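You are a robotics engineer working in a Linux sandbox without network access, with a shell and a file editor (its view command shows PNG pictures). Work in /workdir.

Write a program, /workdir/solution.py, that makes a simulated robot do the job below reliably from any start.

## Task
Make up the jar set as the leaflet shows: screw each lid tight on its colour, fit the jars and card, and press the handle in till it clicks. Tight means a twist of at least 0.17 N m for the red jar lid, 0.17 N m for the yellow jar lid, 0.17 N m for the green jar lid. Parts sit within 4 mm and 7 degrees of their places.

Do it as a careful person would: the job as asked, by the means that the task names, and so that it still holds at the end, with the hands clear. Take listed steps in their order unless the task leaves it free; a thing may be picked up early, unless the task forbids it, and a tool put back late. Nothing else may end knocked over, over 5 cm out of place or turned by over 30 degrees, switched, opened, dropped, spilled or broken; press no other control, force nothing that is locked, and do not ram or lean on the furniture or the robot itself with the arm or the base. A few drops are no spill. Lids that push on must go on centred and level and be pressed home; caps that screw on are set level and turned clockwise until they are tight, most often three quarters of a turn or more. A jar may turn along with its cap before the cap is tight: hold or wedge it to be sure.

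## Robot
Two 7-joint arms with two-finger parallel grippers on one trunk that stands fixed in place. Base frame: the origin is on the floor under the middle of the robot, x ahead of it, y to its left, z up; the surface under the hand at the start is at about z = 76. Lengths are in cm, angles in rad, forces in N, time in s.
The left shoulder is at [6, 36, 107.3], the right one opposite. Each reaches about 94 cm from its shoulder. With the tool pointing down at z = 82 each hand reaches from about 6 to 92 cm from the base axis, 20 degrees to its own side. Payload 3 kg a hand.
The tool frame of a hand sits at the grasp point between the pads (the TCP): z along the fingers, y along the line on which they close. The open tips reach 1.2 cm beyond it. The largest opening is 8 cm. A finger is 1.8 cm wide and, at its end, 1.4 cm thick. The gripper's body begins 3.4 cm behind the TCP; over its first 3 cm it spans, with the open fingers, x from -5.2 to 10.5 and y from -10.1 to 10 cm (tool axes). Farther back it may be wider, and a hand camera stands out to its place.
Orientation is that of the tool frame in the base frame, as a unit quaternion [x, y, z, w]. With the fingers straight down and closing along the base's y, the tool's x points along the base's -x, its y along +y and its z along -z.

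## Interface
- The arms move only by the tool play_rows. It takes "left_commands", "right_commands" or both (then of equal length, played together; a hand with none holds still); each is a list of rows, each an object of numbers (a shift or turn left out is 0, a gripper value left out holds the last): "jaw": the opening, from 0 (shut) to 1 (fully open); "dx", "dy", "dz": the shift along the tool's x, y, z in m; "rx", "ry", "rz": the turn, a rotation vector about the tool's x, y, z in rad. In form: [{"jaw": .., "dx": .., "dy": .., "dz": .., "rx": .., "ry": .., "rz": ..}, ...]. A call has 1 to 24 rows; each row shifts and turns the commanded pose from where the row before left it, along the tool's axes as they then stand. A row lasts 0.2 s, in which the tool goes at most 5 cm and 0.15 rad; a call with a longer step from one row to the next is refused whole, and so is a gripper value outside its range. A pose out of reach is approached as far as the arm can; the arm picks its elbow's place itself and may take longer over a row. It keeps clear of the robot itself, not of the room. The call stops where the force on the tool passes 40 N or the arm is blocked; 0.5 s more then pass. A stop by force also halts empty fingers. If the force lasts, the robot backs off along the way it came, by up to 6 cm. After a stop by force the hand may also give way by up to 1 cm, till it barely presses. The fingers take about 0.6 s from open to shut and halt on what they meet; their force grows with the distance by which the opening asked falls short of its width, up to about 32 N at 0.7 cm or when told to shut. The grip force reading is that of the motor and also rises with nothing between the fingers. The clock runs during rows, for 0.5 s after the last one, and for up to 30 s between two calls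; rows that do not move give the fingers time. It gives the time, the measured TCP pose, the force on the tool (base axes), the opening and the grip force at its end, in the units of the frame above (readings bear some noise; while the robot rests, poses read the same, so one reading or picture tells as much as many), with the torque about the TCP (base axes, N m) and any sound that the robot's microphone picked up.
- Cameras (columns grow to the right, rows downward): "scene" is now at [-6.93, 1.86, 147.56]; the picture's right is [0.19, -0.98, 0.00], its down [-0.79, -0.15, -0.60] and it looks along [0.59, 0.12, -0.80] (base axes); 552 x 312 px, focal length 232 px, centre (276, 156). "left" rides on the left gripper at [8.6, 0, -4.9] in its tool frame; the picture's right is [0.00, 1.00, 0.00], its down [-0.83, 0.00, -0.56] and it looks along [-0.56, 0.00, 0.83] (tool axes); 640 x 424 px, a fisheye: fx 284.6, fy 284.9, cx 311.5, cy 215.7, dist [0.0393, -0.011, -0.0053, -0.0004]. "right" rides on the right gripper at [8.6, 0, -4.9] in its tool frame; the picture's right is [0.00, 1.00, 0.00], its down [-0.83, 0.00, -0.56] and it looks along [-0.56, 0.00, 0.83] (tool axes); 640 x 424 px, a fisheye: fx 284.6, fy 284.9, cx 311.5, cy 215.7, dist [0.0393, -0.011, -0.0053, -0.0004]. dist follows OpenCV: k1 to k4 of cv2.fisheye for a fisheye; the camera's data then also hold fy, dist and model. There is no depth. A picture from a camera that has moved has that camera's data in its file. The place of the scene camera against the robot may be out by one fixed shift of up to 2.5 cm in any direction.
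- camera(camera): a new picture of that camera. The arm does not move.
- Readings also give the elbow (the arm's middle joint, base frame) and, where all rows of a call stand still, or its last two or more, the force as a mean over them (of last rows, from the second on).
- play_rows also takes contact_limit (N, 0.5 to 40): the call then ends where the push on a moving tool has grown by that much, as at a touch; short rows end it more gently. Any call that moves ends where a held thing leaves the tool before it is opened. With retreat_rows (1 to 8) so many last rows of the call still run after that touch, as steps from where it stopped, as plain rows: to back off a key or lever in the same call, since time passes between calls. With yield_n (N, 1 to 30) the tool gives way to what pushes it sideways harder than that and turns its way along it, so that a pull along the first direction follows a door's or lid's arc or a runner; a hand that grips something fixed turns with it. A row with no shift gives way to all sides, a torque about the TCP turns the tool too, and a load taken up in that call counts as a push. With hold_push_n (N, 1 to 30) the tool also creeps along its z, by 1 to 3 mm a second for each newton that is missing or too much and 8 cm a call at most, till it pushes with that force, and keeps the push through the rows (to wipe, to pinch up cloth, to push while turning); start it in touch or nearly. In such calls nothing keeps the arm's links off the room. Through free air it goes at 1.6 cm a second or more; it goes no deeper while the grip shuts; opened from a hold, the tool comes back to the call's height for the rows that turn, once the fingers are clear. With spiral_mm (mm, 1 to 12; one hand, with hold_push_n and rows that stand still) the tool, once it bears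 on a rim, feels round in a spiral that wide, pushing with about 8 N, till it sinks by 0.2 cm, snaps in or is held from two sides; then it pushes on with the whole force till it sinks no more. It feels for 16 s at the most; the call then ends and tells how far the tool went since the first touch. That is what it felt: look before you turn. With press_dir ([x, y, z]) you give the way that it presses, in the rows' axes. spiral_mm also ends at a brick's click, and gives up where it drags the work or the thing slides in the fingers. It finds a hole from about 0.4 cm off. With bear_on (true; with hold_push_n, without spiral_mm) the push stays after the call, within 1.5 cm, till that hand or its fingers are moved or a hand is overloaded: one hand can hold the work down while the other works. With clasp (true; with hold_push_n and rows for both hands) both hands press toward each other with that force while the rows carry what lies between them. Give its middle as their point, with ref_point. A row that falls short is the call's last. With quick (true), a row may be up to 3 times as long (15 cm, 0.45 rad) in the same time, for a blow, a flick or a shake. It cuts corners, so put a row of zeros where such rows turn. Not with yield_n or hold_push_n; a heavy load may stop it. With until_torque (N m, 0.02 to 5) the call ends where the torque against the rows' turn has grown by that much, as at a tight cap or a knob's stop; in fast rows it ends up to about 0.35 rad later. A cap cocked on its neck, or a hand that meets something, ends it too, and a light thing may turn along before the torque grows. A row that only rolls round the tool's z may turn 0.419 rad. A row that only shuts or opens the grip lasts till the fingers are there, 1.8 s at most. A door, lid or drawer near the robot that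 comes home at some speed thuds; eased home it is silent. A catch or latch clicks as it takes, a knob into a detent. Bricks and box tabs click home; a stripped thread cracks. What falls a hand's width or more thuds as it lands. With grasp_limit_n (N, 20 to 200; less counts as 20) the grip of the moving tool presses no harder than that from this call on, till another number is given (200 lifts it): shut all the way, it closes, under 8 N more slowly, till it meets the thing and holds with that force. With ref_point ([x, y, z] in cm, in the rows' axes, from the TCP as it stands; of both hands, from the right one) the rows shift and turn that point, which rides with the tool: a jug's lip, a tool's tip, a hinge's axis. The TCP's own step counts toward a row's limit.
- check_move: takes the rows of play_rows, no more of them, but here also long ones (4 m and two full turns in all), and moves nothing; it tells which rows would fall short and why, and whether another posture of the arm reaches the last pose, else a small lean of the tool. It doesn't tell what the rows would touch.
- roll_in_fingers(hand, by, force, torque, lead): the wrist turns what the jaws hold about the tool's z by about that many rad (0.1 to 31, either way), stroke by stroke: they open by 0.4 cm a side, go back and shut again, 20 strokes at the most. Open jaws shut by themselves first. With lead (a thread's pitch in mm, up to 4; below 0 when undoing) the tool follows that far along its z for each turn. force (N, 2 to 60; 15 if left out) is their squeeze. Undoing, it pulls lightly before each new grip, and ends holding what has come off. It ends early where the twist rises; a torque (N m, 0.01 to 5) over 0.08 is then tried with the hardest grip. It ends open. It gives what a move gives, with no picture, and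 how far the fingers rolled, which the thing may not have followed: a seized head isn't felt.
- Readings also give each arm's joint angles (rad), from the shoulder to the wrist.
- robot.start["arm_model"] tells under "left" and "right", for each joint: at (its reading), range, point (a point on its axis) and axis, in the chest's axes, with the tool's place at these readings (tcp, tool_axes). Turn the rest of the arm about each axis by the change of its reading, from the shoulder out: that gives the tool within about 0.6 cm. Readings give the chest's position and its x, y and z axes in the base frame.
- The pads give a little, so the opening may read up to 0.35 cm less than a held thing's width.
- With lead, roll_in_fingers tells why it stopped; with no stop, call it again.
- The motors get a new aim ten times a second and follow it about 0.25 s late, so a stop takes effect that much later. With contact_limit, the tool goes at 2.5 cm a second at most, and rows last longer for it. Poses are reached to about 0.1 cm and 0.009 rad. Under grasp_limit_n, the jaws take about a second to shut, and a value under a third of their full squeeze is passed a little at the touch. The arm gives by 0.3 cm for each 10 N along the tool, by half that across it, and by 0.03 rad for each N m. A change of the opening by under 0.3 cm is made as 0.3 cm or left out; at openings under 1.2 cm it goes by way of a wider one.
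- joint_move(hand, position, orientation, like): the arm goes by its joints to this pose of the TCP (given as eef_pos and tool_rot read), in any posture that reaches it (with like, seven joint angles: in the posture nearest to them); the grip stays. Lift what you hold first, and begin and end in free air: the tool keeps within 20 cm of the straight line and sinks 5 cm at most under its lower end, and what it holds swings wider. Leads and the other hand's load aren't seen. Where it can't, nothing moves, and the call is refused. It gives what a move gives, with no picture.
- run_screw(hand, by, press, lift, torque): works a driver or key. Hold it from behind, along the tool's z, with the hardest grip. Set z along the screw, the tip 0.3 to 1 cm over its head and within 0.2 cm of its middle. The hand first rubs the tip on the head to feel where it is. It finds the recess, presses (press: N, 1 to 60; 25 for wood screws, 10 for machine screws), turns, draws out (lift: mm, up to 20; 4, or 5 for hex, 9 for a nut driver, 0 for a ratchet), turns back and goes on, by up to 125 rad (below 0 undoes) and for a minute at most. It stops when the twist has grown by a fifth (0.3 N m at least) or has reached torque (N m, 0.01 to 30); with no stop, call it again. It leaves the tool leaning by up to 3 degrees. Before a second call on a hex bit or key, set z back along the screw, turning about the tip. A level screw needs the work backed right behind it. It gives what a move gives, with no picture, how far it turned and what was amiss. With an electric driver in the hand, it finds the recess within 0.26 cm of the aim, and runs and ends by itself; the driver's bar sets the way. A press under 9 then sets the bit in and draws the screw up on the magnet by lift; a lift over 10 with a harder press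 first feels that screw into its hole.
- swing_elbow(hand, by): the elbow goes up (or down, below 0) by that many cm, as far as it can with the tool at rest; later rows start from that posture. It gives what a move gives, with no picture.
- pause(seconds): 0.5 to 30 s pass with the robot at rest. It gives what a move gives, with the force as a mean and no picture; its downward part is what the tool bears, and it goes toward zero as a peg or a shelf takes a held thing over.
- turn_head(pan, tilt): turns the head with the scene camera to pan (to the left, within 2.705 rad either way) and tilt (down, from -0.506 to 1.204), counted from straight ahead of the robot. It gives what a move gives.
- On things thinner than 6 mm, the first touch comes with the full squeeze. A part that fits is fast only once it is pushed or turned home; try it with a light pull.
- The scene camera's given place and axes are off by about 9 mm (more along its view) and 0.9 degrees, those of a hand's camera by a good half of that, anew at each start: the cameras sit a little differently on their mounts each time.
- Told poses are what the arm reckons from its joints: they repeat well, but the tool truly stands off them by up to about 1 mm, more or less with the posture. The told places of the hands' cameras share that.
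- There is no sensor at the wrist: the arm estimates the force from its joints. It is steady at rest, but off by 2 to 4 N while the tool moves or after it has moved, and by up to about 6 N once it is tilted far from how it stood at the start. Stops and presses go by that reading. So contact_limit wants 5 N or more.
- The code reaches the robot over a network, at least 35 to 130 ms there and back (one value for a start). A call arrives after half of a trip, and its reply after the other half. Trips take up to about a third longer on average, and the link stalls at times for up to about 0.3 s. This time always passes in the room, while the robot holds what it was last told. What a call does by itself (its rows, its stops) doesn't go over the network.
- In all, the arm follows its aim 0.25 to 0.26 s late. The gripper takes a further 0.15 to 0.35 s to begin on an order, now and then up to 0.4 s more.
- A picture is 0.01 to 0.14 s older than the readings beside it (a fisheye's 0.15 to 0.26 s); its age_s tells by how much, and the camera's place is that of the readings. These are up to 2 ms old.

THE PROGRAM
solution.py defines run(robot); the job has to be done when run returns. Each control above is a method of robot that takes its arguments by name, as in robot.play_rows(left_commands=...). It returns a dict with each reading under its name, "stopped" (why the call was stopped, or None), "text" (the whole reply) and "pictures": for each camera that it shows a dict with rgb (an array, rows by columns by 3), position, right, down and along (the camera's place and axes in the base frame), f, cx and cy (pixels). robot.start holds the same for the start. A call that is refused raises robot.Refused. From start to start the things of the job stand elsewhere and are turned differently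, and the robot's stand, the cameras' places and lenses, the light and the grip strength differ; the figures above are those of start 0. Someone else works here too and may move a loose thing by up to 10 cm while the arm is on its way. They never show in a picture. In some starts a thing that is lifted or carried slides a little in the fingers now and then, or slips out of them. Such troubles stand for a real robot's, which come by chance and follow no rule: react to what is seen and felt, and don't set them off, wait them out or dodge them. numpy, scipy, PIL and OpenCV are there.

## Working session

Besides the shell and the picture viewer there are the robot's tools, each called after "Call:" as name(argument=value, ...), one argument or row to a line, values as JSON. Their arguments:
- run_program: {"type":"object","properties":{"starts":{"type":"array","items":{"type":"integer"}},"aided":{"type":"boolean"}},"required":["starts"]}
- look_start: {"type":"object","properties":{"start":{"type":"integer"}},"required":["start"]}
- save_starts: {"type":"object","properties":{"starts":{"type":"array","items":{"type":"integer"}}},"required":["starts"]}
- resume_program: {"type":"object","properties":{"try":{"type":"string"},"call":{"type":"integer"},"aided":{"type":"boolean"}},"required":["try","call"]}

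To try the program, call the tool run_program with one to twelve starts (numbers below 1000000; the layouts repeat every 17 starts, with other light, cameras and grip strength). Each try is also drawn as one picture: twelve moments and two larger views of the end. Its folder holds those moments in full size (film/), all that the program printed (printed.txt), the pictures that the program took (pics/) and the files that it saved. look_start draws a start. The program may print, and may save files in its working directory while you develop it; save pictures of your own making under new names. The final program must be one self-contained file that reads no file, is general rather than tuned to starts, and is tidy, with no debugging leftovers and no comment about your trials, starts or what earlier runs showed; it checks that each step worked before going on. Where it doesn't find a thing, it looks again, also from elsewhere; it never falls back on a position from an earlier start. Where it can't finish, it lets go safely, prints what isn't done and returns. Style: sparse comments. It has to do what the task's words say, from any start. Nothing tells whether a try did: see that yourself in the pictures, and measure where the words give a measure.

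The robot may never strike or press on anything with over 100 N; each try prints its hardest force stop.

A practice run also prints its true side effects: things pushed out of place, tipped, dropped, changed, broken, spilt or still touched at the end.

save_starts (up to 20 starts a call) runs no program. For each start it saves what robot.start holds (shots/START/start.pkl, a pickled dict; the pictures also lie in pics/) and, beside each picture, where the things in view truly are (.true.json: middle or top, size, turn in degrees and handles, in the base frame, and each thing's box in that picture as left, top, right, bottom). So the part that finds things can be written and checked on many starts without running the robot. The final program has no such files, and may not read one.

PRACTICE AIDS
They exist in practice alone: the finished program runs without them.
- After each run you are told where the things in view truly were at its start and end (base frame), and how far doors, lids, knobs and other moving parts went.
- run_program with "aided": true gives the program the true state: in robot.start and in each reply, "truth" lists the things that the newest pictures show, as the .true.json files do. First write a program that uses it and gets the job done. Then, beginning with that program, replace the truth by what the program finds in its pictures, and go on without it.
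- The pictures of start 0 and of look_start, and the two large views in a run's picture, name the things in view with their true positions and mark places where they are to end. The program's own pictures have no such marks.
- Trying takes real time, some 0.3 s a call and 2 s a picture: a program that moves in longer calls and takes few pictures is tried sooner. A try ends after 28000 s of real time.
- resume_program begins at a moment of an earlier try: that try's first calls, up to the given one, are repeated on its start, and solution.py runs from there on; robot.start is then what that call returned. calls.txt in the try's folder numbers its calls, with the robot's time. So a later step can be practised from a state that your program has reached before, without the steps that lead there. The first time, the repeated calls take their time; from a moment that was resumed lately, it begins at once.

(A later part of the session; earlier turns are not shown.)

```bash
cd /workdir && ls src dev && wc -l src/* && cat build.sh exp.sh && cat src/g_job.py
```

```text
dev:
brief.py
cal1.py
calls.py
camlib.py
cardhyp.py
cardrot.py
carerr.py
cfeas.py
data.py
dbg.py
dbgnames.py
endtruth.py
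ex1.py
ex10.py
ex2.py
ex3.py
ex4.py
ex5.py
ex6.py
ex7.py
ex8.py
ex9.py
exlib.py
exp1.py
exp2.py
gather.py
hfeas.py
hollow.py
hyp.py
inhand.py
lay.py
lidpics.py
meas.py
meas2.py
meas3.py
mock.py
mont.py
odd.py
old.py
rec.py
rect.py
refind.py
resurvey.py
show.py
tipm.py
tq.py
vis.py

src:
a_geom.py
b_shapes.py
c_vision.py
d_arm.py
e_parts.py
f_cell.py
g_job.py
   87 src/a_geom.py
  240 src/b_shapes.py
  430 src/c_vision.py
  152 src/d_arm.py
   73 src/e_parts.py
  418 src/f_cell.py
  431 src/g_job.py
 1831 total
#!/bin/bash
cd /workdir
if [ "$1" = final ]; then cat src/[a-z]_*.py | grep -v '#D$' > solution.py; else cat src/[a-z]_*.py dev/dbg.py dev/rec.py > solution.py; fi
python -m py_compile solution.py && wc -l solution.py
#!/bin/bash
cd /workdir; cat src/[a-z]_*.py dev/dbg.py dev/$1.py dev/rec.py > solution.py; python -m py_compile solution.py && wc -l solution.py


# ---------------------------------------------------------------- the job

LID_PUSH, TWIST_NOISE, FIRM_EXCESS = 12, 0.18, 0.9
CARD_HOPS = ((0, 0), (0.27, 0), (-0.27, 0), (0, 0.15), (0, -0.15), (0.55, 0), (-0.55, 0))
OVERHANG, RUB_LAG = 2.8, np.array([0.18, 0.18, 0.05])
HOLLOW = 0.12
TRIES = 12


class Job(Cell):
    """The steps of the leaflet."""

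    # ------------------------------------------------------------ the carrier

    def courses(self, name, carrier):
        """The poses that a part goes through at the carrier, for each way round that it may go in."""
        part = PARTS[name]
        if name == 'card':
            steps = [shift(z=0.7) @ spin('x', 10) @ shift(z=z) for z in (1.5, -0.7, 8)]
            return carrier @ part.seat @ np.array([steps])
        if name.endswith('lid'):
            steps = [shift(z=2.2) @ spin('z', 45), *(spin('z', angle) for angle in (45, 22, 0, -22, -45))]
            return carrier @ part.seat @ attitudes(360, 180)[:, None] @ np.array(steps)
        return carrier @ part.seat @ part.turns[:, None] @ np.array([shift(z=3.2), np.eye(4)])

    def spared(self, name):
        """Lids and card go in closer to the set than its rough outline allows."""
        return ['carrier'] if name == 'card' or name.endswith('lid') else []

    def suits(self, name, carrier, most):
        """Whether the carrier would stand firm there, with the part in reach of its seat."""
        if tilt_of(carrier) > 3 or not self.on_board(carrier, grid((-PITCH, PITCH), (0,), (0,)), 2):
            return False
        before = self.where['carrier']
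        self.note('carrier', carrier)
        ways = self.ways(name, self.courses(name, carrier), self.spared(name))
        self.note('carrier', before)
        return bool(ways) and ways[0][0] < most

    def slides(self):
        """The free ways along which the carrier can be slid to a place on the board, shortest first."""
        now, others = self.where['carrier'], self.obstacles('carrier')
        level = flat(*now[:2, 3], BOARD_TOP, yaw_of(now))
        steps = grid(np.arange(-18, 19, 3), np.arange(-36, 37, 4), np.radians(np.arange(-150, 151, 25)))
        for step in steps[np.argsort(np.linalg.norm(steps * (1, 1, 12), axis=1))]:
            slide = slid(level, np.zeros(3), *step)
            if self.on_board(slide[-1], grid((-10, 10), (-5, 5), (0,))):
                room = CARRIER.bulk.gap(slide, others)
                if room[-1] > 2 and room.min() > min(room[0], 1) - 0.01:
                    yield slide[::3]

    def bring_carrier(self, name):
        """Slide the carrier to the nearest place that suits the part, if it doesn't stand at one."""
        for most in (4.5, 9):
            if self.suits(name, self.where['carrier'], most):
                return
            for slide in self.slides():
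                if self.suits(name, slide[-1], most - 1.5) and self.drag(slide):
                    return
        raise Trouble(f'no place for the carrier suits the {name}')

    def drag(self, slide):
        """Move the carrier through the poses, by a wall of its own or by a jar in it."""
        now = self.where['carrier']
        jars = [inside for name, inside in self.riders.items()
                if name.endswith('jar') and not (name == 'yellow jar' and 'card' in self.riders)]
        grips = [Grip(moved(jar, (0, 0, 5)), 5.05, 7.0, heading, cost=abs(jar[0, 3]) / 6)
                 for jar in jars for heading in (0, 180)] or WALL_GRIPS
        paths = np.array([np.array([now, *slide]) @ grip.pose for grip in grips])
        cost, arm, number = self.easiest(paths, grips[0].opening, self.obstacles('carrier'), [g.cost for g in grips])
        if cost > 7:
            return False
        print('   drag %.1f' % grips[number].pose[0, 3], arm.name, slide[-1][:2, 3] - now[:2, 3], round(yaw_of(slide[-1]) - yaw_of(now)))  #D
        self.grasp(arm, 'carrier', grips[number])
        self.move(arm, *(shift(z=0 if jars else 0.6) @ slide @ inv(arm.held)), step=1, turn=0.06)
        if not jars:
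            self.lower(arm, slide[-1])
        self.release(arm, 1.6, 7)
        self.note('carrier', slide[-1])
        self.inspect(arm, arm.pose)
        return True

    def inspect(self, arm, tool, sides=1):
        """Look at the set from beside the tool's pose, where hand and load hide little of it; gives the pictures."""
        carrier = self.where['carrier']
        turn = spin('z', wrap(yaw_of(carrier) - yaw_of(tool @ DOWN), 180))
        lifted = shift(*tool[:2, 3], max(tool[2, 3] + 7, 94)) @ turn @ shift(*-tool[:3, 3]) @ tool
        aside = (13 if arm.load == 'handle' else 9) * carrier[:3, 1]
        poses = np.array([arm.within_reach(shift(*side * aside) @ lifted) for side in (-1, 1)])
        cost = np.minimum(arm.strain(poses), 9) + self.cramp(poses, OPEN, self.obstacles(arm.load))
        cost += apart(poses, arm.pose) / 9 - np.abs((inv(carrier) @ poses)[:, 1, 3])
        views = [self.look_from(arm, pose) for pose in poses[np.argsort(cost)[:sides]]]
        there = self.confirm('carrier', views)
        if there:
            self.refit_riders(views)
        elif there is False or arm.load != 'handle':
            self.search('carrier')
        return views

    # ------------------------------------------------------------ fallen parts

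    def stand_up(self, name):
        """Set a fallen thing upright on a free place; a handle that lies awkwardly is first laid flat there."""
        places, grips = self.free_places(name), POST_GRIPS if name == 'handle' else None
        awkward = grips and not any(way[0] < 9 for way in self.ways(name, places[:, None], grips=grips)[:1])
        if awkward:
            places = self.free_places(name, HANDLE_FLAT)
        arm, number = self.take(name, places[:, None], grips=grips)
        self.set_down(arm, places[number])
        if awkward:
            raise Trouble('it is still lying', name)

    def turn_over(self, giver):
        """Turn a lid over by passing it to the other hand, which comes from the opposite side."""
        name, taker = giver.load, self.other(giver)
        given, taken = (shift(self.board[0, 3] - 4, arm.side * LID_HEIGHT / 2, 102) @ spin('x', -90 * arm.side)
                        @ spin('z', -45) @ DOWN for arm in (giver, taker))
        self.travel(giver, given)
        self.move(taker, *self.route(taker, taker.aim, taken @ shift(z=-6)), opening=OPEN)
        taker.rest()
        if self.move(taker, taken, step=1, contact_limit=12) or apart(taker.pose, taken) > 0.5:
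            self.park(taker)
            raise Trouble('the hands do not meet')
        self.shut(taker, name, giver.grip.width)
        taker.load, taker.grip, taker.held = name, giver.grip, inv(giver.grip.pose)
        self.release(giver, 2, 6)
        self.stow(taker)

    def raise_card(self):
        """A card is only taken by its faces: slide its foot over the board's front edge and tip it up there."""
        for _ in range(10):
            card = inv(self.board) @ self.where['card']
            level = abs(card[2, 1]) > 0.99 and card[2, 3] < 0.5
            print('   card at %.2f %.1f' % (card[0, 3] + BOARD_HALF[0], np.degrees(math.atan2(card[1, 2], card[0, 2]))), level)  #D
            overhang = -BOARD_HALF[0] - card[0, 3]
            if 2.2 < overhang < 4 and abs(card[1, 2]) < 0.2 and card[0, 2] > 0.8 and not level:
                return self.lever_card(self.board @ shift(-BOARD_HALF[0], card[1, 3] + card[1, 2] * overhang), overhang)
            self.slide_card(level)
            views = self.search('card')
            self.board = fit(BOARD, self.board, views, reach=0.15, turn=0.2).pose
        raise Trouble('it does not slide to the edge')

    def slide_card(self, level):
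        """Slide the card towards the edge, foot first, or else away from whatever is next to it."""
        card, others = self.where['card'], self.obstacles('card')
        middle, turn = moved(card, CARD.middle), -math.atan2(*(inv(self.board) @ card)[1::-1, 2])
        line = CARD_HEIGHT / 2 - OVERHANG - BOARD_HALF[0] + 4 * (abs(turn) > 1.6)
        brinks = moved(self.board, grid([line], np.arange(-27, 33, 1.5), [0]))
        brinks = np.insert(brinks, 0, brinks[0] + self.board[:3, 1] * ((middle - brinks[0]) @ self.board[:3, 1]), 0)
        brinks = brinks[hand(OPEN).gap([flat(*brink, 90) @ shift(z=1) @ DOWN for brink in brinks], others) > 1]
        steps = [np.append(way[:2], np.clip(turn, -1.6, 1.6)) for way in sorted(brinks - middle, key=np.linalg.norm)]
        slides = [slid(card, CARD.middle, *step + np.clip(step, -RUB_LAG, RUB_LAG)) for step in steps if level]
        pulls = [slid(card, CARD.middle, *step[:2], 0) for step in ring(4.5, 0, 12)[1:]]
        slides += sorted((pull for pull in pulls if self.on_board(pull[-1], CARD.middle[None], 1)),
                         key=lambda pull: 0.2 * pull[-1, 0, 3] - min(CARD.bulk.gap(pull[-1], others)[0], 3))
        downhill = card[:3, 1] * np.sign(card[2, 1]) * (1, 1, 0)
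        tips, opening = shift(*middle + downhill + (0, 0, 1.3)) @ attitudes(360, 30) @ DOWN, 2.6 * level
        for slide in slides:
            room = CARD.bulk.gap(slide, others)
            if room.min() > min(room[0], 0.5) - 0.1:
                paths = slide @ inv(card) @ tips[:, None]
                cost, arm, number = self.easiest(shift(z=1) @ paths, opening, others)
                if cost < 7:
                    print('   slide', arm.name, '%.1f' % cost, slide[-1][:2, 3] - card[:2, 3], 'turn %.0f' % np.degrees(turn))  #D
                    self.rub(arm, paths[number, ::3], opening)
                    self.where['card'] = slide[-1]
                    return
        raise Trouble('there is no room to slide it')

    def lever_card(self, edge, overhang):
        """Push the foot of the card in along the cloth, until the card stands against the side of the board."""
        corners = [shift(x - 0.9, 0, z + 0.4) for x, z in ((-overhang - 0.7, 0), (-1.0, 0.04), (-0.2, 0.1))]
        paths = edge @ np.array(corners) @ attitudes(360, 180)[:, None] @ DOWN
        cost, arm, number = self.easiest(shift(z=1) @ paths, 0, self.obstacles('card'))
        if cost > 9:
            raise Trouble('there is no room to lever it up')
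        path = self.touch_down(arm, paths[number], 0)
        self.move(arm, *path, step=0.2)
        print('   lever', (inv(edge) @ arm.pose)[:3, 3], (inv(edge) @ path[-1])[:3, 3], arm.link.reading[arm.name + '_contact_force'])  #D
        self.move(arm, shift(*-0.6 * edge[:3, 0]) @ arm.aim, step=0.06)
        self.move(arm, shift(z=6) @ arm.aim, step=1)
        arm.rest()
        self.where['card'] = edge @ flat(-0.15, 0, -0.9, -90) @ spin('x', -3)

    def nudge_card(self):
        """Push a card that rides on an end wall of its slot to the middle."""
        seat = self.seat('card')
        card = inv(seat) @ self.where['card']
        side = np.sign(card[0, 3])
        touch = shift(*moved(card, (3.9 * side, -0.6, 2.6))) @ spin('x', 10) @ shift(z=1.2)
        steps = np.array([shift(x * side, 0, z) for x, z in ((0.6, 3.5), (0.6, 0), (-abs(card[0, 3]) - 0.15, 0))])
        paths = seat @ steps @ touch @ attitudes(360, 180)[:, None] @ DOWN
        cost, arm, number = self.easiest(paths, 0, self.obstacles('carrier', 'card'))
        if cost > 12:
            raise Trouble('it sits askew, out of reach')
        above, beside, home = paths[number]
        self.travel(arm, above, 0)
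        if not self.move(arm, beside, step=0.5, contact_limit=6):
            self.move(arm, home, beside, step=0.2)
        self.move(arm, above, step=1)
        self.verify(arm, 'card', seat)

    # ------------------------------------------------------------ the steps

    def pick(self, name):
        """Get a part into a hand that can fit it; gives the arm and the number of the part's course."""
        for arm in self.arms:
            if arm.load == name:
                tools = self.courses(name, self.where['carrier']) @ inv(arm.held)
                others = self.obstacles(name, *self.spared(name))
                cost = (arm.strain(tools) + self.cramp(tools, arm.grip.width + 0.8, others)).max(1)
                if cost.min() < 12 and arm.grip not in POST_GRIPS:
                    return arm, cost.argmin()
                self.stow(arm)
        if tilt_of(self.where[name]) > 35 and not name.endswith('lid'):
            self.raise_card() if name == 'card' else self.stand_up(name)
        self.bring_carrier(name)
        if name == 'handle':
            # Once held, the handle hides the sockets.
            courses = self.courses(name, self.where['carrier'])
            for _, arm, grip, _, number in self.ways(name, courses)[:1]:
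                self.inspect(arm, shift(z=-3) @ courses[number, 1] @ grip.pose, 2)
        arm, number = self.take(name, self.courses(name, self.where['carrier']), self.spared(name))
        if name == 'handle':
            self.bring_inboard(arm)
        return arm, number

    def bring_inboard(self, arm):
        """The holder stands by the table's edge: carry the handle in over the board before lifting it high."""
        inward = -self.board[:3, 1] * np.sign((inv(self.board) @ arm.aim)[1, 3])
        way = np.array([shift(*inward * far) @ shift(z=3) @ arm.aim for far in range(0, 15)])
        body = hand(arm.width) + HANDLE.bulk.at(arm.held)
        free = (body.gap(way, self.obstacles('handle', 'holder')) > 1) & (arm.strain(way) < 6)
        self.move(arm, way[0], way[np.cumprod(free[1:]).sum()], step=1.5)

    def fetch(self, name):
        """Bring a part above its seat; gives the arm and the part's course."""
        arm, number = self.pick(name)
        course = self.courses(name, np.eye(4))[number]
        for attempt in range(3):
            before = self.where['carrier']
            views = self.inspect(arm, before @ course[0] @ inv(arm.held))
            carrier = self.where['carrier']
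            self.check_load(arm, views[0])
            print('   hollow %.3f' % hollowness(self.where[name], views[0])) if name.endswith('lid') else 0  #D
            if name.endswith('lid') and hollowness(self.where[name], views[0]) > HOLLOW:
                self.turn_over(arm)
                raise Trouble('it was upside down')
            self.travel(arm, carrier @ course[0] @ inv(arm.held))
            views.append(arm.look(self.board))
            self.check_load(arm, views[-1])
            if self.confirm('carrier', views[-1:], wide=False) is not False or attempt and apart(before, carrier) < 0.3:
                self.note('carrier', carrier)
                self.confirm('carrier', views, wide=False)
                return arm, self.where['carrier'] @ course
        raise Trouble('the carrier is not where it was seen')

    def verify(self, arm, name, pose):
        """Make sure that a part which was let go at this pose sits in its seat."""
        self.where[name] = pose
        views = self.inspect(arm, shift(z=-5) @ arm.pose)
        if name == 'card':
            fits = self.seat_matches(name, views)
            found = self.accept(name, views, fits[:1], fits[1:])
        else:
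            found = self.confirm(name, views, STANDING)
        if not found:
            self.search(name)
        if not self.in_seat(name):
            raise Trouble('it does not sit in its place')

    def fit_jar(self, name):
        if self.in_seat(name):
            return
        arm, course = self.fetch(name)
        if not self.feel_in(arm, course[1], 3.2, 0.5, HOPS[:5]):
            raise Trouble('it does not go into its pocket')
        self.release(arm, 1.6, 5)
        self.verify(arm, name, course[1])

    def screw_lid(self, name):
        jar = name.replace('lid', 'jar')
        if self.in_seat(name, 0.8):
            arm, number = self.take(name, self.courses(name, self.where['carrier']), self.spared(name))
            heading = yaw_of(self.courses(name, self.where['carrier'])[number, 0])
        else:
            arm, course = self.fetch(name)
            heading = yaw_of(course[0])
            if not self.feel_in(arm, flat(*moved(self.where[jar], (0, 0, LID_ON)), heading), 1.2, 0.35):
                raise Trouble('it does not sit down on the neck')
        arm.load, neck, axis = None, self.where[jar][2, 3], (arm.pose @ arm.held)[:2, 3]
        for total in range(0, 1080, 90):
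            self.where[name] = flat(*axis, neck + max(LID_ON - THREAD * total / 360, LID_TIGHT), heading)
            if total or abs(wrap(yaw_of(arm.pose @ arm.held) - heading)) > 10:
                arm.jaws(6)
                arm.rest()
                self.move(arm, self.where[name] @ arm.grip.pose)
                self.shut(arm, name, arm.grip.width)
            if self.stroke(arm, name, shift(*axis)):
                self.release(arm, 1.1, 6)
                return self.verify(arm, name, flat(*axis, neck + LID_TIGHT))
        raise Trouble('it does not get tight', name)

    def stroke(self, arm, name, axis):
        """Turn a gripped lid by up to a quarter; tells whether it is tight.

        A push holds the carrier still, so that the twist can rise well clear of the reading's noise.
        What it exceeds the usual reading by, beyond that noise, is summed over the last steps.
        """
        start, angle, press, rise, excess = arm.aim, 0, 0.4, 0.0, 0.0

        def tool(angle, press):
            return axis @ flat(0, 0, -press - THREAD * angle / 360, -angle) @ inv(axis) @ start
        self.move(arm, tool(0, press), step=0.2)
        while excess < FIRM_EXCESS and angle < (105 if excess else 88):
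            angle += 2.5 if excess else 7 if rise > 0.1 else 11
            press = np.clip(press + (LID_PUSH - arm.push) / 50, 0.15, 0.9)
            if self.move(arm, tool(angle, press), turn=0.09):
                raise Trouble('the hand met something', name)
            rise = arm.torque - np.median(arm.twists[-45:])
            excess = max(excess + rise - TWIST_NOISE, 0)
            arm.twists.append(arm.torque)
            screwlog(self, arm, name, angle)  #D
        if excess < FIRM_EXCESS:
            self.move(arm, tool(angle, 0), step=0.25)
            return False
        # Without the push, the jar turns back with its lid to the middle of its play.
        self.move(arm, tool(angle - 1, 0), tool(angle - 4.5, 0), step=0.25, turn=0.02)
        return True

    def feel_rim(self, arm, rim):
        """The camera has the card edge-on, so how low it hangs in the fingers is felt on the rim of its slot."""
        self.move(arm, rim @ shift(z=1) @ inv(arm.held), step=1)
        arm.rest()
        sag = self.lower(arm, rim, 0.4)
        print('   sag %.2f' % sag)  #D
        arm.held = arm.held @ shift(z=-max(sag, -0.05))
        self.move(arm, rim @ shift(z=0.8) @ inv(arm.held), step=1)

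    def fit_card(self, name):
        if self.in_seat(name):
            return
        if self.in_seat(name, 1.4, 1.6, 25):
            return self.nudge_card()
        arm, course = self.fetch(name)
        self.feel_rim(arm, course[1] @ shift(0, -0.35, SLOT_DEPTH))
        if not self.feel_in(arm, course[1], 2.2, 0.72, CARD_HOPS):
            self.stow(arm)
            raise Trouble('it does not go into its slot')
        self.release(arm, 0.6, 7)
        self.verify(arm, name, self.seat(name))

    def fit_handle(self, name):
        if self.in_seat(name, 1.0):
            arm, _ = self.take(name, self.where[name][None, None])
        else:
            self.link.heard = ''
            arm, course = self.fetch(name)
            if not self.feel_in(arm, course[1], 3.2, 0.9):
                raise Trouble('it does not go into its sockets')
        seat = shift(z=self.seat(name)[2, 3] - self.where[name][2, 3]) @ self.where[name]
        for force in (15, 25, 36):
            if 'snap' not in self.link.heard:
                self.lower(arm, seat, 2.0, force)
                print('   pressed', force, '%.2f' % (inv(seat) @ arm.pose @ arm.held)[2, 3], self.link.heard)  #D
        self.release(arm, 2, 4)
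        if 'snap' not in self.link.heard:
            top = seat @ shift(z=HANDLE_HEIGHT + 1.2) @ flat(0, 0, 0, yaw_of(inv(seat) @ arm.aim @ DOWN)) @ DOWN
            self.move(arm, shift(z=1.5) @ top, opening=0)
            self.move(arm, shift(z=-2.2) @ top, step=0.3, contact_limit=40)
            self.release(arm, 2, 3)
        self.verify(arm, name, seat)
        if 'snap' not in self.link.heard:
            raise Trouble('it has not clicked')

    def persist(self, step, name):
        """Try a step until it works, unless its part stays out of sight."""
        unseen = 0
        for attempt in range(TRIES):
            try:
                for needed in ('carrier', name):
                    if needed not in self.where:
                        self.search(needed)
                step(name)
                self.riders[name] = inv(self.where['carrier']) @ self.where[name]
                return True
            except Trouble as trouble:
                print(f'{name}: {trouble}')
                self.recover(name, attempt, trouble.lost)
            unseen += 'carrier' not in self.where or name not in self.where
            if unseen > 3:
                break
        return False

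    def recover(self, name, attempt, lost):
        try:
            for arm in self.arms:
                if arm.load == 'carrier':
                    arm.load, lost = None, 'carrier'
                if not arm.load and arm.pose[2, 3] < 93:
                    arm.rest()
                    self.release(arm, max(1, 3 - arm.width), 5)
                if arm.wound:
                    self.park(arm)
                if arm.load and attempt % 3 == 2:
                    self.stow(arm)
            if lost:
                self.search(lost)
        except Trouble as trouble:
            print(f'{name}: {trouble}')

    def work(self):
        steps = [(self.fit_jar, f'{colour} jar') for colour in COLOURS]
        steps += [(self.screw_lid, f'{colour} lid') for colour in COLOURS]
        steps += [(self.fit_card, 'card'), (self.fit_handle, 'handle')]
        while steps and self.persist(*steps[0]):
            steps.pop(0)
        for arm in self.arms:
            try:
                if arm.load:
                    self.stow(arm)
                self.park(arm)
            except Trouble as trouble:
                print(f'The {arm.name} hand is not clear: {trouble}')
        print('Not done: ' + ', '.join(name for _, name in steps) if steps else 'The set is made up.')


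def run(robot):
    Job(robot).work()
```

```bash
cd /workdir && cat src/c_vision.py
```

```text
# ---------------------------------------------------------------- vision

HUES = {'red': (-28, 7), 'dark wood': (8, 24), 'wood': (12, 34), 'yellow': (39, 80), 'green': (105, 172),
        'blue': (185, 235)}
PLANAR, STANDING = (1, 1, 0, 0, 0, 1), (1, 1, 0.3, 0, 0, 1)
LEANING, FREE = (1, 1, 0.5, 1, 1, 0.5), (1, 1, 1, 1, 1, 1)
RANDOM = np.random.default_rng(0)


def ramp(value, low, high):
    return np.clip((value - low) / (high - low), 0, 1)


def sample(image, uv):
    table = uv.reshape(-1, 2).astype(np.float32)
    padded = np.zeros((-(-len(table) // 1024) * 1024, 2), np.float32)
    padded[:len(table)] = table
    values = cv2.remap(image, padded.reshape(-1, 1024, 2), None, cv2.INTER_LINEAR, borderMode=cv2.BORDER_REPLICATE)
    return values.reshape(len(padded), -1)[:len(table)].reshape(uv.shape[:-1] + image.shape[2:])


def camera_pose(picture):
    pose = shift(*picture['position'])
    pose[:3, :3] = Rotation.from_matrix(np.stack([picture[k] for k in ('right', 'down', 'along')], 1)).as_matrix()
    return pose


class View:
    """A picture, the place of its camera and the parts of the hand that stand in its way."""

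    def __init__(self, picture, told, seat=np.eye(4), tool=None, width=0.0):
        self.rgb = cv2.GaussianBlur(picture['rgb'].astype(np.float32), (0, 0), 0.7)
        self.told, self.tool, self.width = told, tool, width
        self.focal = np.array([picture['f'], picture.get('fy', picture['f'])])
        self.centre = np.array([picture['cx'], picture['cy']])
        self.dist = picture.get('dist')
        self.reseat(seat)

    def reseat(self, seat):
        """Set how far the camera truly sits from its told place."""
        self.pose, self.maps = self.told @ seat, {}
        self.clear = self.clear_pixels(Solid() if self.tool is None else (PALM + fingers(self.width)).at(self.tool))

    @property
    def eye(self):
        return self.pose[:3, 3]

    def radius(self, angle):
        if self.dist is None:
            return np.tan(np.minimum(angle, 1.5))
        return angle * (1 + np.minimum(angle, 1.3) ** 2 * np.polyval(self.dist[::-1], np.minimum(angle, 1.3) ** 2))

    def project(self, points, pose=None):
        local = moved(inv(self.pose if pose is None else pose), points)
        off = np.hypot(local[..., 0], local[..., 1]) + 1e-9
        scale = self.radius(np.arctan2(off, local[..., 2])) / off
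        return local[..., :2] * scale[..., None] * self.focal + self.centre

    def clear_pixels(self, blinds):
        height, width = self.rgb.shape[:2]
        pixels = np.stack(np.meshgrid(np.arange(2, width, 4), np.arange(2, height, 4)), -1)
        flat_uv = (pixels - self.centre) / self.focal
        off = np.linalg.norm(flat_uv, axis=-1) + 1e-9
        angles = np.linspace(0, 1.3, 200)
        angle = np.interp(off, self.radius(angles), angles)
        rays = np.dstack([flat_uv * (np.sin(angle) / off)[..., None], np.cos(angle)])
        blind = blinds.hides(self.eye, moved(self.pose, 30 * rays.reshape(-1, 3)), 0.08).reshape(off.shape)
        if self.dist is not None:
            blind |= off * self.focal[0] > 0.475 * width
        clear = cv2.resize(np.float32(~blind), (width, height), interpolation=cv2.INTER_NEAREST)
        clear[:3] = clear[-3:] = clear[:, :3] = clear[:, -3:] = 0
        return clear

    def riding(self, other):
        """This picture as if taken from the other's place, with nothing masked: for what rides on the hand."""
        view = copy.copy(self)
        view.pose, view.clear, view.maps = other.pose, np.ones_like(self.clear), {}
        return view

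    def balance(self, board):
        """Take the board for white."""
        uv = self.project(moved(board, grid(np.linspace(-13, 13, 27), np.linspace(-35, 35, 50), (0,))))
        pixels = sample(self.rgb, uv)[sample(self.clear, uv) > 0.99]
        if len(pixels) < 40:
            pixels = self.rgb[self.clear > 0][::50]
        pixels = pixels[(pixels.min(1) > 0.6 * pixels.max(1)) & (pixels.max(1) >= np.percentile(pixels.max(1), 25))]
        self.rgb *= 150 / (np.median(pixels, 0) if len(pixels) else self.rgb.mean((0, 1)))
        return self

    def colour(self, name):
        if name not in self.maps:
            hue, saturation, value = cv2.split(cv2.cvtColor(self.rgb / 150, cv2.COLOR_RGB2HSV))
            if name == 'pale':
                found = ramp(self.rgb.min(-1), 45, 110)
            else:
                low, high = HUES[name]
                found = ramp(-np.abs(wrap(hue - (low + high) / 2)), (low - high) / 2 - 3, (low - high) / 2 + 2)
                found *= ramp(saturation, 0.12, 0.26) * ramp(value, 0.08, 0.2)
            self.maps[name] = found.astype(np.float32) * self.clear
        return self.maps[name]


def likeness(shape, poses, views, others=None):
    """How well the colours in the views agree with the shape at each of the poses."""
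    total = np.zeros(len(poses))
    sided = {}
    for points, colour, weight, facing in shape.probes:
        hits, seen = np.zeros(len(poses)), np.zeros(len(poses))
        placed = moved(poses, points)
        for view in views:
            uv = view.project(placed)
            count = 1.0
            if facing is not None:
                way = view.eye - placed.mean(1)
                count = ramp(np.sum(turned(poses, facing[None])[:, 0] * way, 1) / np.linalg.norm(way, axis=1), 0.2, 0.6)
            shown = 1.0 if others is None else ~others.hides(view.eye, placed.reshape(-1, 3)).reshape(uv.shape[:2])
            hits += count * (shown * sample(view.colour(colour), uv)).mean(1)
            seen += count * (shown * sample(view.clear, uv)).mean(1)
        if facing is None:
            total += weight * hits / (seen + 0.05)
        else:
            sided[weight] = sided.get(weight, 0) + np.array([hits, seen])
    return total + sum(weight * hits / (seen + 0.1) for weight, (hits, seen) in sided.items())


def about(pose, middle, steps):
    """The pose, shifted and turned about the given point of it by each of the steps."""
    pivot = shift(*moved(pose, middle))
    return pivot @ motion(steps) @ inv(pivot) @ pose


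def slid(pose, middle, x, y, turn):
    """Poses along a level slide that also turns the thing about the given point of it."""
    return about(pose, middle, np.linspace(0, 1, 13)[:, None] * (x, y, 0, 0, 0, turn))


def climb(score, spread, count=200, rounds=4):
    """A random search, narrowed round by round; gives the best step and its score."""
    best, spread = np.zeros(len(spread)), np.array(spread, float)
    for _ in range(rounds):
        steps = best + spread * RANDOM.standard_normal((count, len(spread)))
        steps[0] = best
        scores = score(steps)
        order = np.argsort(-scores)[:count // 12]
        best, spread = steps[order[0]], 0.7 * steps[order].std(0) + 0.15 * spread
    return best, scores.max()


class Edges:
    """The contrast across the edges of a shape in one view, within reach cm of where they should lie."""

    STEPS = np.linspace(-1, 1, 41)

    def __init__(self, shape, pose, view, reach, others):
        ends = moved(pose, shape.edges)
        points = ends[:, :1] + np.linspace(0.1, 0.9, 7)[:, None] * (ends[:, 1:] - ends[:, :1])
        uv = view.project(points)
        way = view.eye - points[:, 3]
        distance = np.linalg.norm(way, axis=1)
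        along = uv[:, -1] - uv[:, 0]
        length = np.linalg.norm(along, axis=1)
        facing = np.sum(turned(pose, shape.facing) * way, 1) / distance
        keep = (length > 2) & (sample(view.clear, uv).min(1) > 0.99) & ((facing > 0.25) | ~shape.facing.any(1))
        for solid, grow in ((shape.solid.at(pose), -0.04), (others, 0.1)):
            keep[keep] = ~solid.hides(view.eye, points[keep, ::3].reshape(-1, 3), grow).reshape(-1, 3).any(1)
        self.view, self.index, self.count = view, np.flatnonzero(keep), int(keep.sum())
        self.points, self.uv = points[keep, 3], uv[keep, 3]
        self.normal = along[keep][:, ::-1] * (1, -1) / length[keep, None]
        self.scale = view.focal[0] / distance[keep]
        self.span = np.maximum(reach * self.scale, 2.5)
        self.contrast = np.zeros((self.count, len(self.STEPS)))
        if self.count:
            across = self.normal[:, None, None]
            lines = uv[keep, None] + (self.span[:, None] * self.STEPS)[..., None, None] * across
            slope = (sample(view.rgb, lines + 0.6 * across) - sample(view.rgb, lines - 0.6 * across)).mean(2)
            paler = np.maximum(slope @ (0.2, 0.3, 0.9), 0)
            self.contrast = np.where(shape.labelled[keep, None], paler, np.linalg.norm(slope, axis=-1))
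        self.weight = np.minimum(np.sqrt(length[keep] / 12), 1)

    def offsets(self, uv):
        return np.sum((uv - self.uv) * self.normal, -1)


def agree(edges, slopes, spread, pull=None, search=True):
    """The step that lays most edges on contrast, and how near each edge then comes to it.

    slopes gives each edge's shift in pixels for one spread of each unknown; pull is the way back
    to where the unknowns were expected, in the same units.
    """
    contrast, span, scale, weight = (np.concatenate([getattr(e, k) for e in edges])
                                     for k in ('contrast', 'span', 'scale', 'weight'))
    rows, last = np.arange(len(span)), len(Edges.STEPS) - 1
    pull = np.zeros(slopes.shape[1]) if pull is None else pull
    votes = contrast / (contrast.max(1, keepdims=True) + 6)
    step = np.zeros(slopes.shape[1])
    if search:
        smooth = cv2.GaussianBlur(votes ** 2, (7, 1), 1.2) * weight[:, None]
        smooth[:, [0, last]] = smooth.mean(1, keepdims=True)

        def score(steps):
            column = np.clip(np.rint((steps @ slopes.T / span + 1) * last / 2), 0, last).astype(int)
            return smooth[rows, column].sum(1) - 0.15 * np.sum((steps - pull) ** 2, 1)
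        step, _ = climb(score, spread, 1200, 6)
    before, here, after = contrast[:, :-2], contrast[:, 1:-1], contrast[:, 2:]
    peaks = (here >= before) & (here > after) & (here > 2.5)
    fine = 0.5 * (before - after) / np.minimum(before - 2 * here + after, -1e-6)
    places = (Edges.STEPS[1:-1] + np.clip(fine, -0.5, 0.5) * 2 / last) * span[:, None]
    noise = 0.35 + 0.02 * scale
    for window in (3.0, 2.0, 1.5, 1.5, 1.2, 1.2):
        miss = (places - (slopes @ step)[:, None]) / noise[:, None]
        claim = peaks * votes[:, 1:-1] * np.exp(-0.5 * (miss / window) ** 2)
        pick = claim.argmax(1)
        trust = claim[rows, pick] * weight / noise ** 2
        normal = slopes.T @ (slopes * trust[:, None]) + np.eye(len(step))
        step = np.linalg.solve(normal, slopes.T @ (trust * places[rows, pick]) + pull)
    return step, (claim[rows, pick] > 0.12) & (np.abs(miss[rows, pick]) < 1.5)


class Fit:
    """Where a thing was seen, and the share of its visible edges that bore this out."""

    def __init__(self, pose, count=0, visible=0):
        self.pose, self.count, self.visible = pose, count, visible
        self.share, self.looks = count / max(visible, 1), 0.0

    def sure(self):
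        return self.count >= 8 and self.looks > 0.3 and self.share + 0.4 * self.looks > 0.7

    def merit(self):
        return self.looks * self.share * self.count / (self.count + 20)


def fit(shape, pose, views, free=PLANAR, reach=0.6, turn=6.0, others=Solid(), axes=np.eye(4)):
    """Move the pose, along and about the free ones of the axes, until its edges lie on the pictures'."""
    units = np.diag(np.multiply(free, [reach] * 3 + [math.radians(turn)] * 3))[np.nonzero(free)]
    units = turned(axes, units.reshape(-1, 3)).reshape(-1, 6)
    gone = np.zeros(len(units))
    for narrow in (1.0, 0.4, 0.2):
        edges = [Edges(shape, pose, view, 1.6 * reach * narrow + 0.1, others) for view in views]
        if sum(e.count for e in edges) < 6:
            return Fit(pose)
        nudges = about(pose, shape.middle, 0.01 * units) @ inv(pose)
        slopes = np.concatenate([100 * e.offsets(e.view.project(moved(nudges, e.points))).T for e in edges])
        step, good = agree(edges, slopes, np.full(len(units), 0.6 * narrow), -gone, narrow > 0.3)
        pose = about(pose, shape.middle, step @ units)
        gone += step
    return Fit(pose, int(good.sum()), len(good))


def ground(board, points):
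    """The height of what a small thing rests on at these places."""
    beyond = (np.abs(moved(inv(board), points)[..., :2]) - BOARD_HALF).max(-1)
    return BOARD_TOP - 0.9 * ramp(beyond, 0, 4)


def settle(shape, pose, views, others):
    """Fit a thing that stands somewhere: level on the board or the cloth if it nearly is, else as it leans."""
    seen = fit(shape, pose, views, FREE, 0.6, 8, others)
    up = seen.pose[2, :3]
    axis = np.eye(3)[np.abs(up).argmax()] * np.sign(up[np.abs(up).argmax()])
    lean = np.cross(seen.pose[:3, :3] @ axis, (0, 0, 1))
    if np.linalg.norm(lean) > 0.1:
        return seen
    level = about(seen.pose, shape.middle, np.append(np.zeros(3), lean))
    foot = moved(level, shape.middle)[2] - np.abs(axis) @ shape.bulk.halves[0]
    floor = min((TABLE, BOARD_TOP), key=lambda z: abs(z - foot))
    if abs(floor - foot) > 0.45:
        return seen
    standing, resting = (fit(shape, shift(z=floor - foot) @ level, views, free, 0.25, 3, others)
                         for free in (STANDING, PLANAR))
    return resting if standing.count >= 0.85 * seen.count else seen


def showing(colour, points, views):
    """The share of the views in which each point has the colour."""
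    uvs = [view.project(points) for view in views]
    votes = sum(sample(view.colour(colour), uv) for view, uv in zip(views, uvs))
    return votes / (sum(sample(view.clear, uv) for view, uv in zip(views, uvs)) + 0.3)


def resting_poses(shape, views, spots, attitudes):
    """The shape in each of the attitudes, at the spots that show its colour."""
    points, colour = shape.probes[0][:2]
    votes = showing(colour, spots + (0, 0, np.median(moved(attitudes[0], points)[:, 2])), views)
    spots = spots[np.argsort(-votes)[:min(np.sum(votes > 0.25), 15000 // len(attitudes), 450)]]
    return (motion(np.hstack([spots, np.zeros_like(spots)]))[:, None] @ attitudes).reshape(-1, 4, 4)


def handle_poses(views, spots, others):
    """A fallen handle may lie any way: guess from triples of wooden points, two for its bar and one for a post."""
    points = (spots[:, None] + grid((0, 0.5), (0, 0.5), np.arange(0.8, 14, 0.7))).reshape(-1, 3)
    points = points[showing('dark wood', points, views) > 0.65]
    points = points[~Solid(others.frames, others.halves + 0.6).holds(points)]
    if not len(points):
        return np.zeros((0, 4, 4))
    a, b, c = RANDOM.choice(points, (3, 60000))
    length = np.linalg.norm(b - a, axis=1, keepdims=True)
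    along = (b - a) / np.maximum(length, 1)
    ahead = np.sum((c - a) * along, 1, keepdims=True)
    up = a + ahead * along - c
    drop = np.linalg.norm(up, axis=1, keepdims=True)
    up /= np.maximum(drop, 1)
    poses = np.tile(np.eye(4), (len(a), 1, 1))
    poses[:, :3] = np.stack([along, np.cross(up, along), up, a + (ahead - 11.05) * along - 12.1 * up], -1)
    return poses[((length > 7) & (length < ahead + 1) & (ahead < 23) & (drop > 4) & (drop < 12.5))[:, 0]][:15000]


def find(shape, views, poses, others):
    """The best match for the shape near one of the poses, or None."""
    if not len(poses):
        return None
    scores, best = likeness(shape, poses, views), None
    for _ in range(4):
        pose = poses[scores.argmax()]
        if scores.max() < 0.2 or best and scores.max() < 0.6 * best.looks:
            break
        turn = np.abs(rotvec(inv(pose) @ poses)).max(1)
        scores[(apart(poses, pose) < 3) & (turn < 0.5)] = 0
        step, _ = climb(lambda steps: likeness(shape, about(pose, shape.middle, steps), views)
                        - 0.3 * np.sum(steps[:, 3:5] ** 2, 1), (0.5, 0.5, 0.15, 0.06, 0.06, 0.08))
        seen = settle(shape, about(pose, shape.middle, step), views, others)
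        seen.looks = likeness(shape, seen.pose[None], views)[0]
        if seen.sure() and (not best or seen.merit() > best.merit()):
            best = seen
    return best


def wrong_way_up(jar, views):
    """A jar's outline fits it either way up, but its labels have their large word just above the middle."""
    total = 0.0
    for view, side in itertools.product(views, jar @ attitudes(360, 90)):
        lines = moved(side, grid(np.linspace(-0.9, 0.9, 15), (-2.6,), (LABEL_MIDDLE - 0.22, LABEL_MIDDLE + 0.22)))
        way, uv = view.eye - lines.mean(0), view.project(lines)
        if -side[:3, 1] @ way > 0.3 * np.linalg.norm(way) and sample(view.clear, uv).min() > 0.99:
            gap, word = sample(view.rgb, uv).reshape(-1, 2, 3).mean((0, 2))
            total += (word - gap) / (word + gap) * np.linalg.norm(uv[1] - uv[0])
    return total > 0


def hollowness(lid, view):
    """A lid that is upside down shows a bright rim round a shaded wall, where an upright one is evenly lit."""
    uv = view.project(moved(lid, np.array([ring(radius, LID_HEIGHT, 36) for radius in np.linspace(1.6, 2.5, 10)])))
    light = sample(view.rgb, uv).sum(-1)[:, sample(view.clear, uv).min(0) > 0.99]
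    rises = 1 - np.minimum.accumulate(light) / (light + 1)
    return np.median(rises.max(0)) if light.size else 0.0


def attitudes(period, step, pose=np.eye(4)):
    return np.array([spin('z', yaw) @ pose for yaw in np.arange(0, period, step)])


def rough_board(views):
    """The board is the patch that lacks the blue of the cloth round it."""
    inside = grid(np.linspace(-13, 13, 6), np.linspace(-35, 35, 12), (0,))
    outside = np.vstack([grid(np.linspace(-13, 13, 9), (-39, 39), (-0.9,)),
                         grid((-16.5,), np.linspace(-35, 35, 18), (-0.9,)),
                         grid((15.7,), np.linspace(-35, 35, 8), (-0.9,))])
    blues = [cv2.GaussianBlur((v.rgb[..., 2] - v.rgb[..., 0]) / (v.rgb.sum(-1) + 30), (0, 0), 1.5) for v in views]

    def score(poses):
        total = 0
        for points, sign in ((outside, 1), (inside, -1)):
            uvs = [view.project(moved(poses, points)) for view in views]
            seen = [sample(view.clear, uv) for view, uv in zip(views, uvs)]
            blue = sum(s * np.clip(sample(b, uv), -0.1, 0.2) for s, b, uv in zip(seen, blues, uvs))
            total += sign * (blue / (sum(seen) + 0.1)).mean(1)
        return total
    places = grid(np.arange(35, 95, 1.5), np.arange(-35, 50, 1.5), (BOARD_TOP,))
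    poses = motion(np.hstack([places, np.zeros_like(places)]))
    pose = poses[score(poses).argmax()]
    step, _ = climb(lambda steps: score(about(pose, np.zeros(3), steps)), (1, 1, 0, 0, 0, 0.04))
    return about(pose, np.zeros(3), step)


def seat_by_pads(views):
    """A first guess at the camera's seat on its mount, from where the finger pads appear."""
    first = views[0]
    shape, riding = pads(first.width), [view.riding(first) for view in views]
    held = inv(first.pose) @ first.tool
    step, _ = climb(lambda steps: likeness(shape, first.pose @ motion(steps) @ held, riding),
                    (0.5, 0.5, 1.2, 0, 0, 0), 1500, 5)
    seen = fit(shape, first.pose @ motion(step) @ held, riding, (1, 1, 1, 0, 0, 0), 0.25)
    seat = inv(first.told) @ first.tool @ inv(seen.pose) @ first.pose
    for view in views:
        view.reseat(seat)


def calibrate(groups, things):
    """Refine the seat of each group's camera on the finger pads and on things, which are (shape, pose) pairs.

    Each view may be a little off on its own, as the arm's reckoning is.
    """
    seat_units = np.array([0.35, 0.35, 0.7, 0.007, 0.007, 0.007])
    sway_units = np.array([0.07] * 3 + [0.0012] * 3)
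    place_units = np.array([1.0, 1.0, 0.03, 0.001, 0.001, 0.03])
    views = [(g, view) for g, group in enumerate(groups) for view in group]
    guess = np.zeros((len(groups) + len(views) + len(things), 6))
    seats, sways, places = np.split(guess, [len(groups), len(groups) + len(views)])
    for g, view in views:
        seat = inv(view.told) @ view.pose
        seats[g] = np.append(seat[:3, 3], rotvec(seat)) / seat_units
    for reach in (0.9, 0.5, 0.3, 0.2):
        placed = [(shape, about(pose, shape.middle, place * place_units))
                  for (shape, pose), place in zip(things, places)]
        edges, slopes = [], []
        for v, (g, view) in enumerate(views):
            view.pose = view.told @ motion(seats[g] * seat_units)
            seen = [Edges(pads(view.width), view.tool, view.riding(view), 0.15, Solid())]
            seen[0].weight *= 4
            view.pose = view.pose @ motion(sways[v] * sway_units)
            for shape, pose in placed:
                others = sum((s.bulk.at(p) for s, p in placed if s not in (shape, BOARD)), Solid())
                seen.append(Edges(shape, pose, view, reach, others))
            for t, e in enumerate(seen, -1):
                slope = np.zeros((e.count,) + guess.shape)
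                nudged = e.view.pose @ motion(0.01 * np.diag(seat_units))
                slope[:, g] = 100 * e.offsets(view.project(e.points, nudged)).T
                if t >= 0:
                    shape, pose = placed[t]
                    nudges = about(pose, shape.middle, 0.01 * np.diag(place_units)) @ inv(pose)
                    slope[:, len(groups) + v] = slope[:, g] * sway_units / seat_units
                    slope[:, t - len(things)] = 100 * e.offsets(view.project(moved(nudges, e.points))).T
                slopes.append(slope.reshape(e.count, guess.size))
            edges += seen
        guess += agree(edges, np.concatenate(slopes), None, -guess.ravel(), False)[0].reshape(-1, 6)
    for g, view in views:
        view.reseat(motion(seats[g] * seat_units))
    return motion(seats * seat_units)
```

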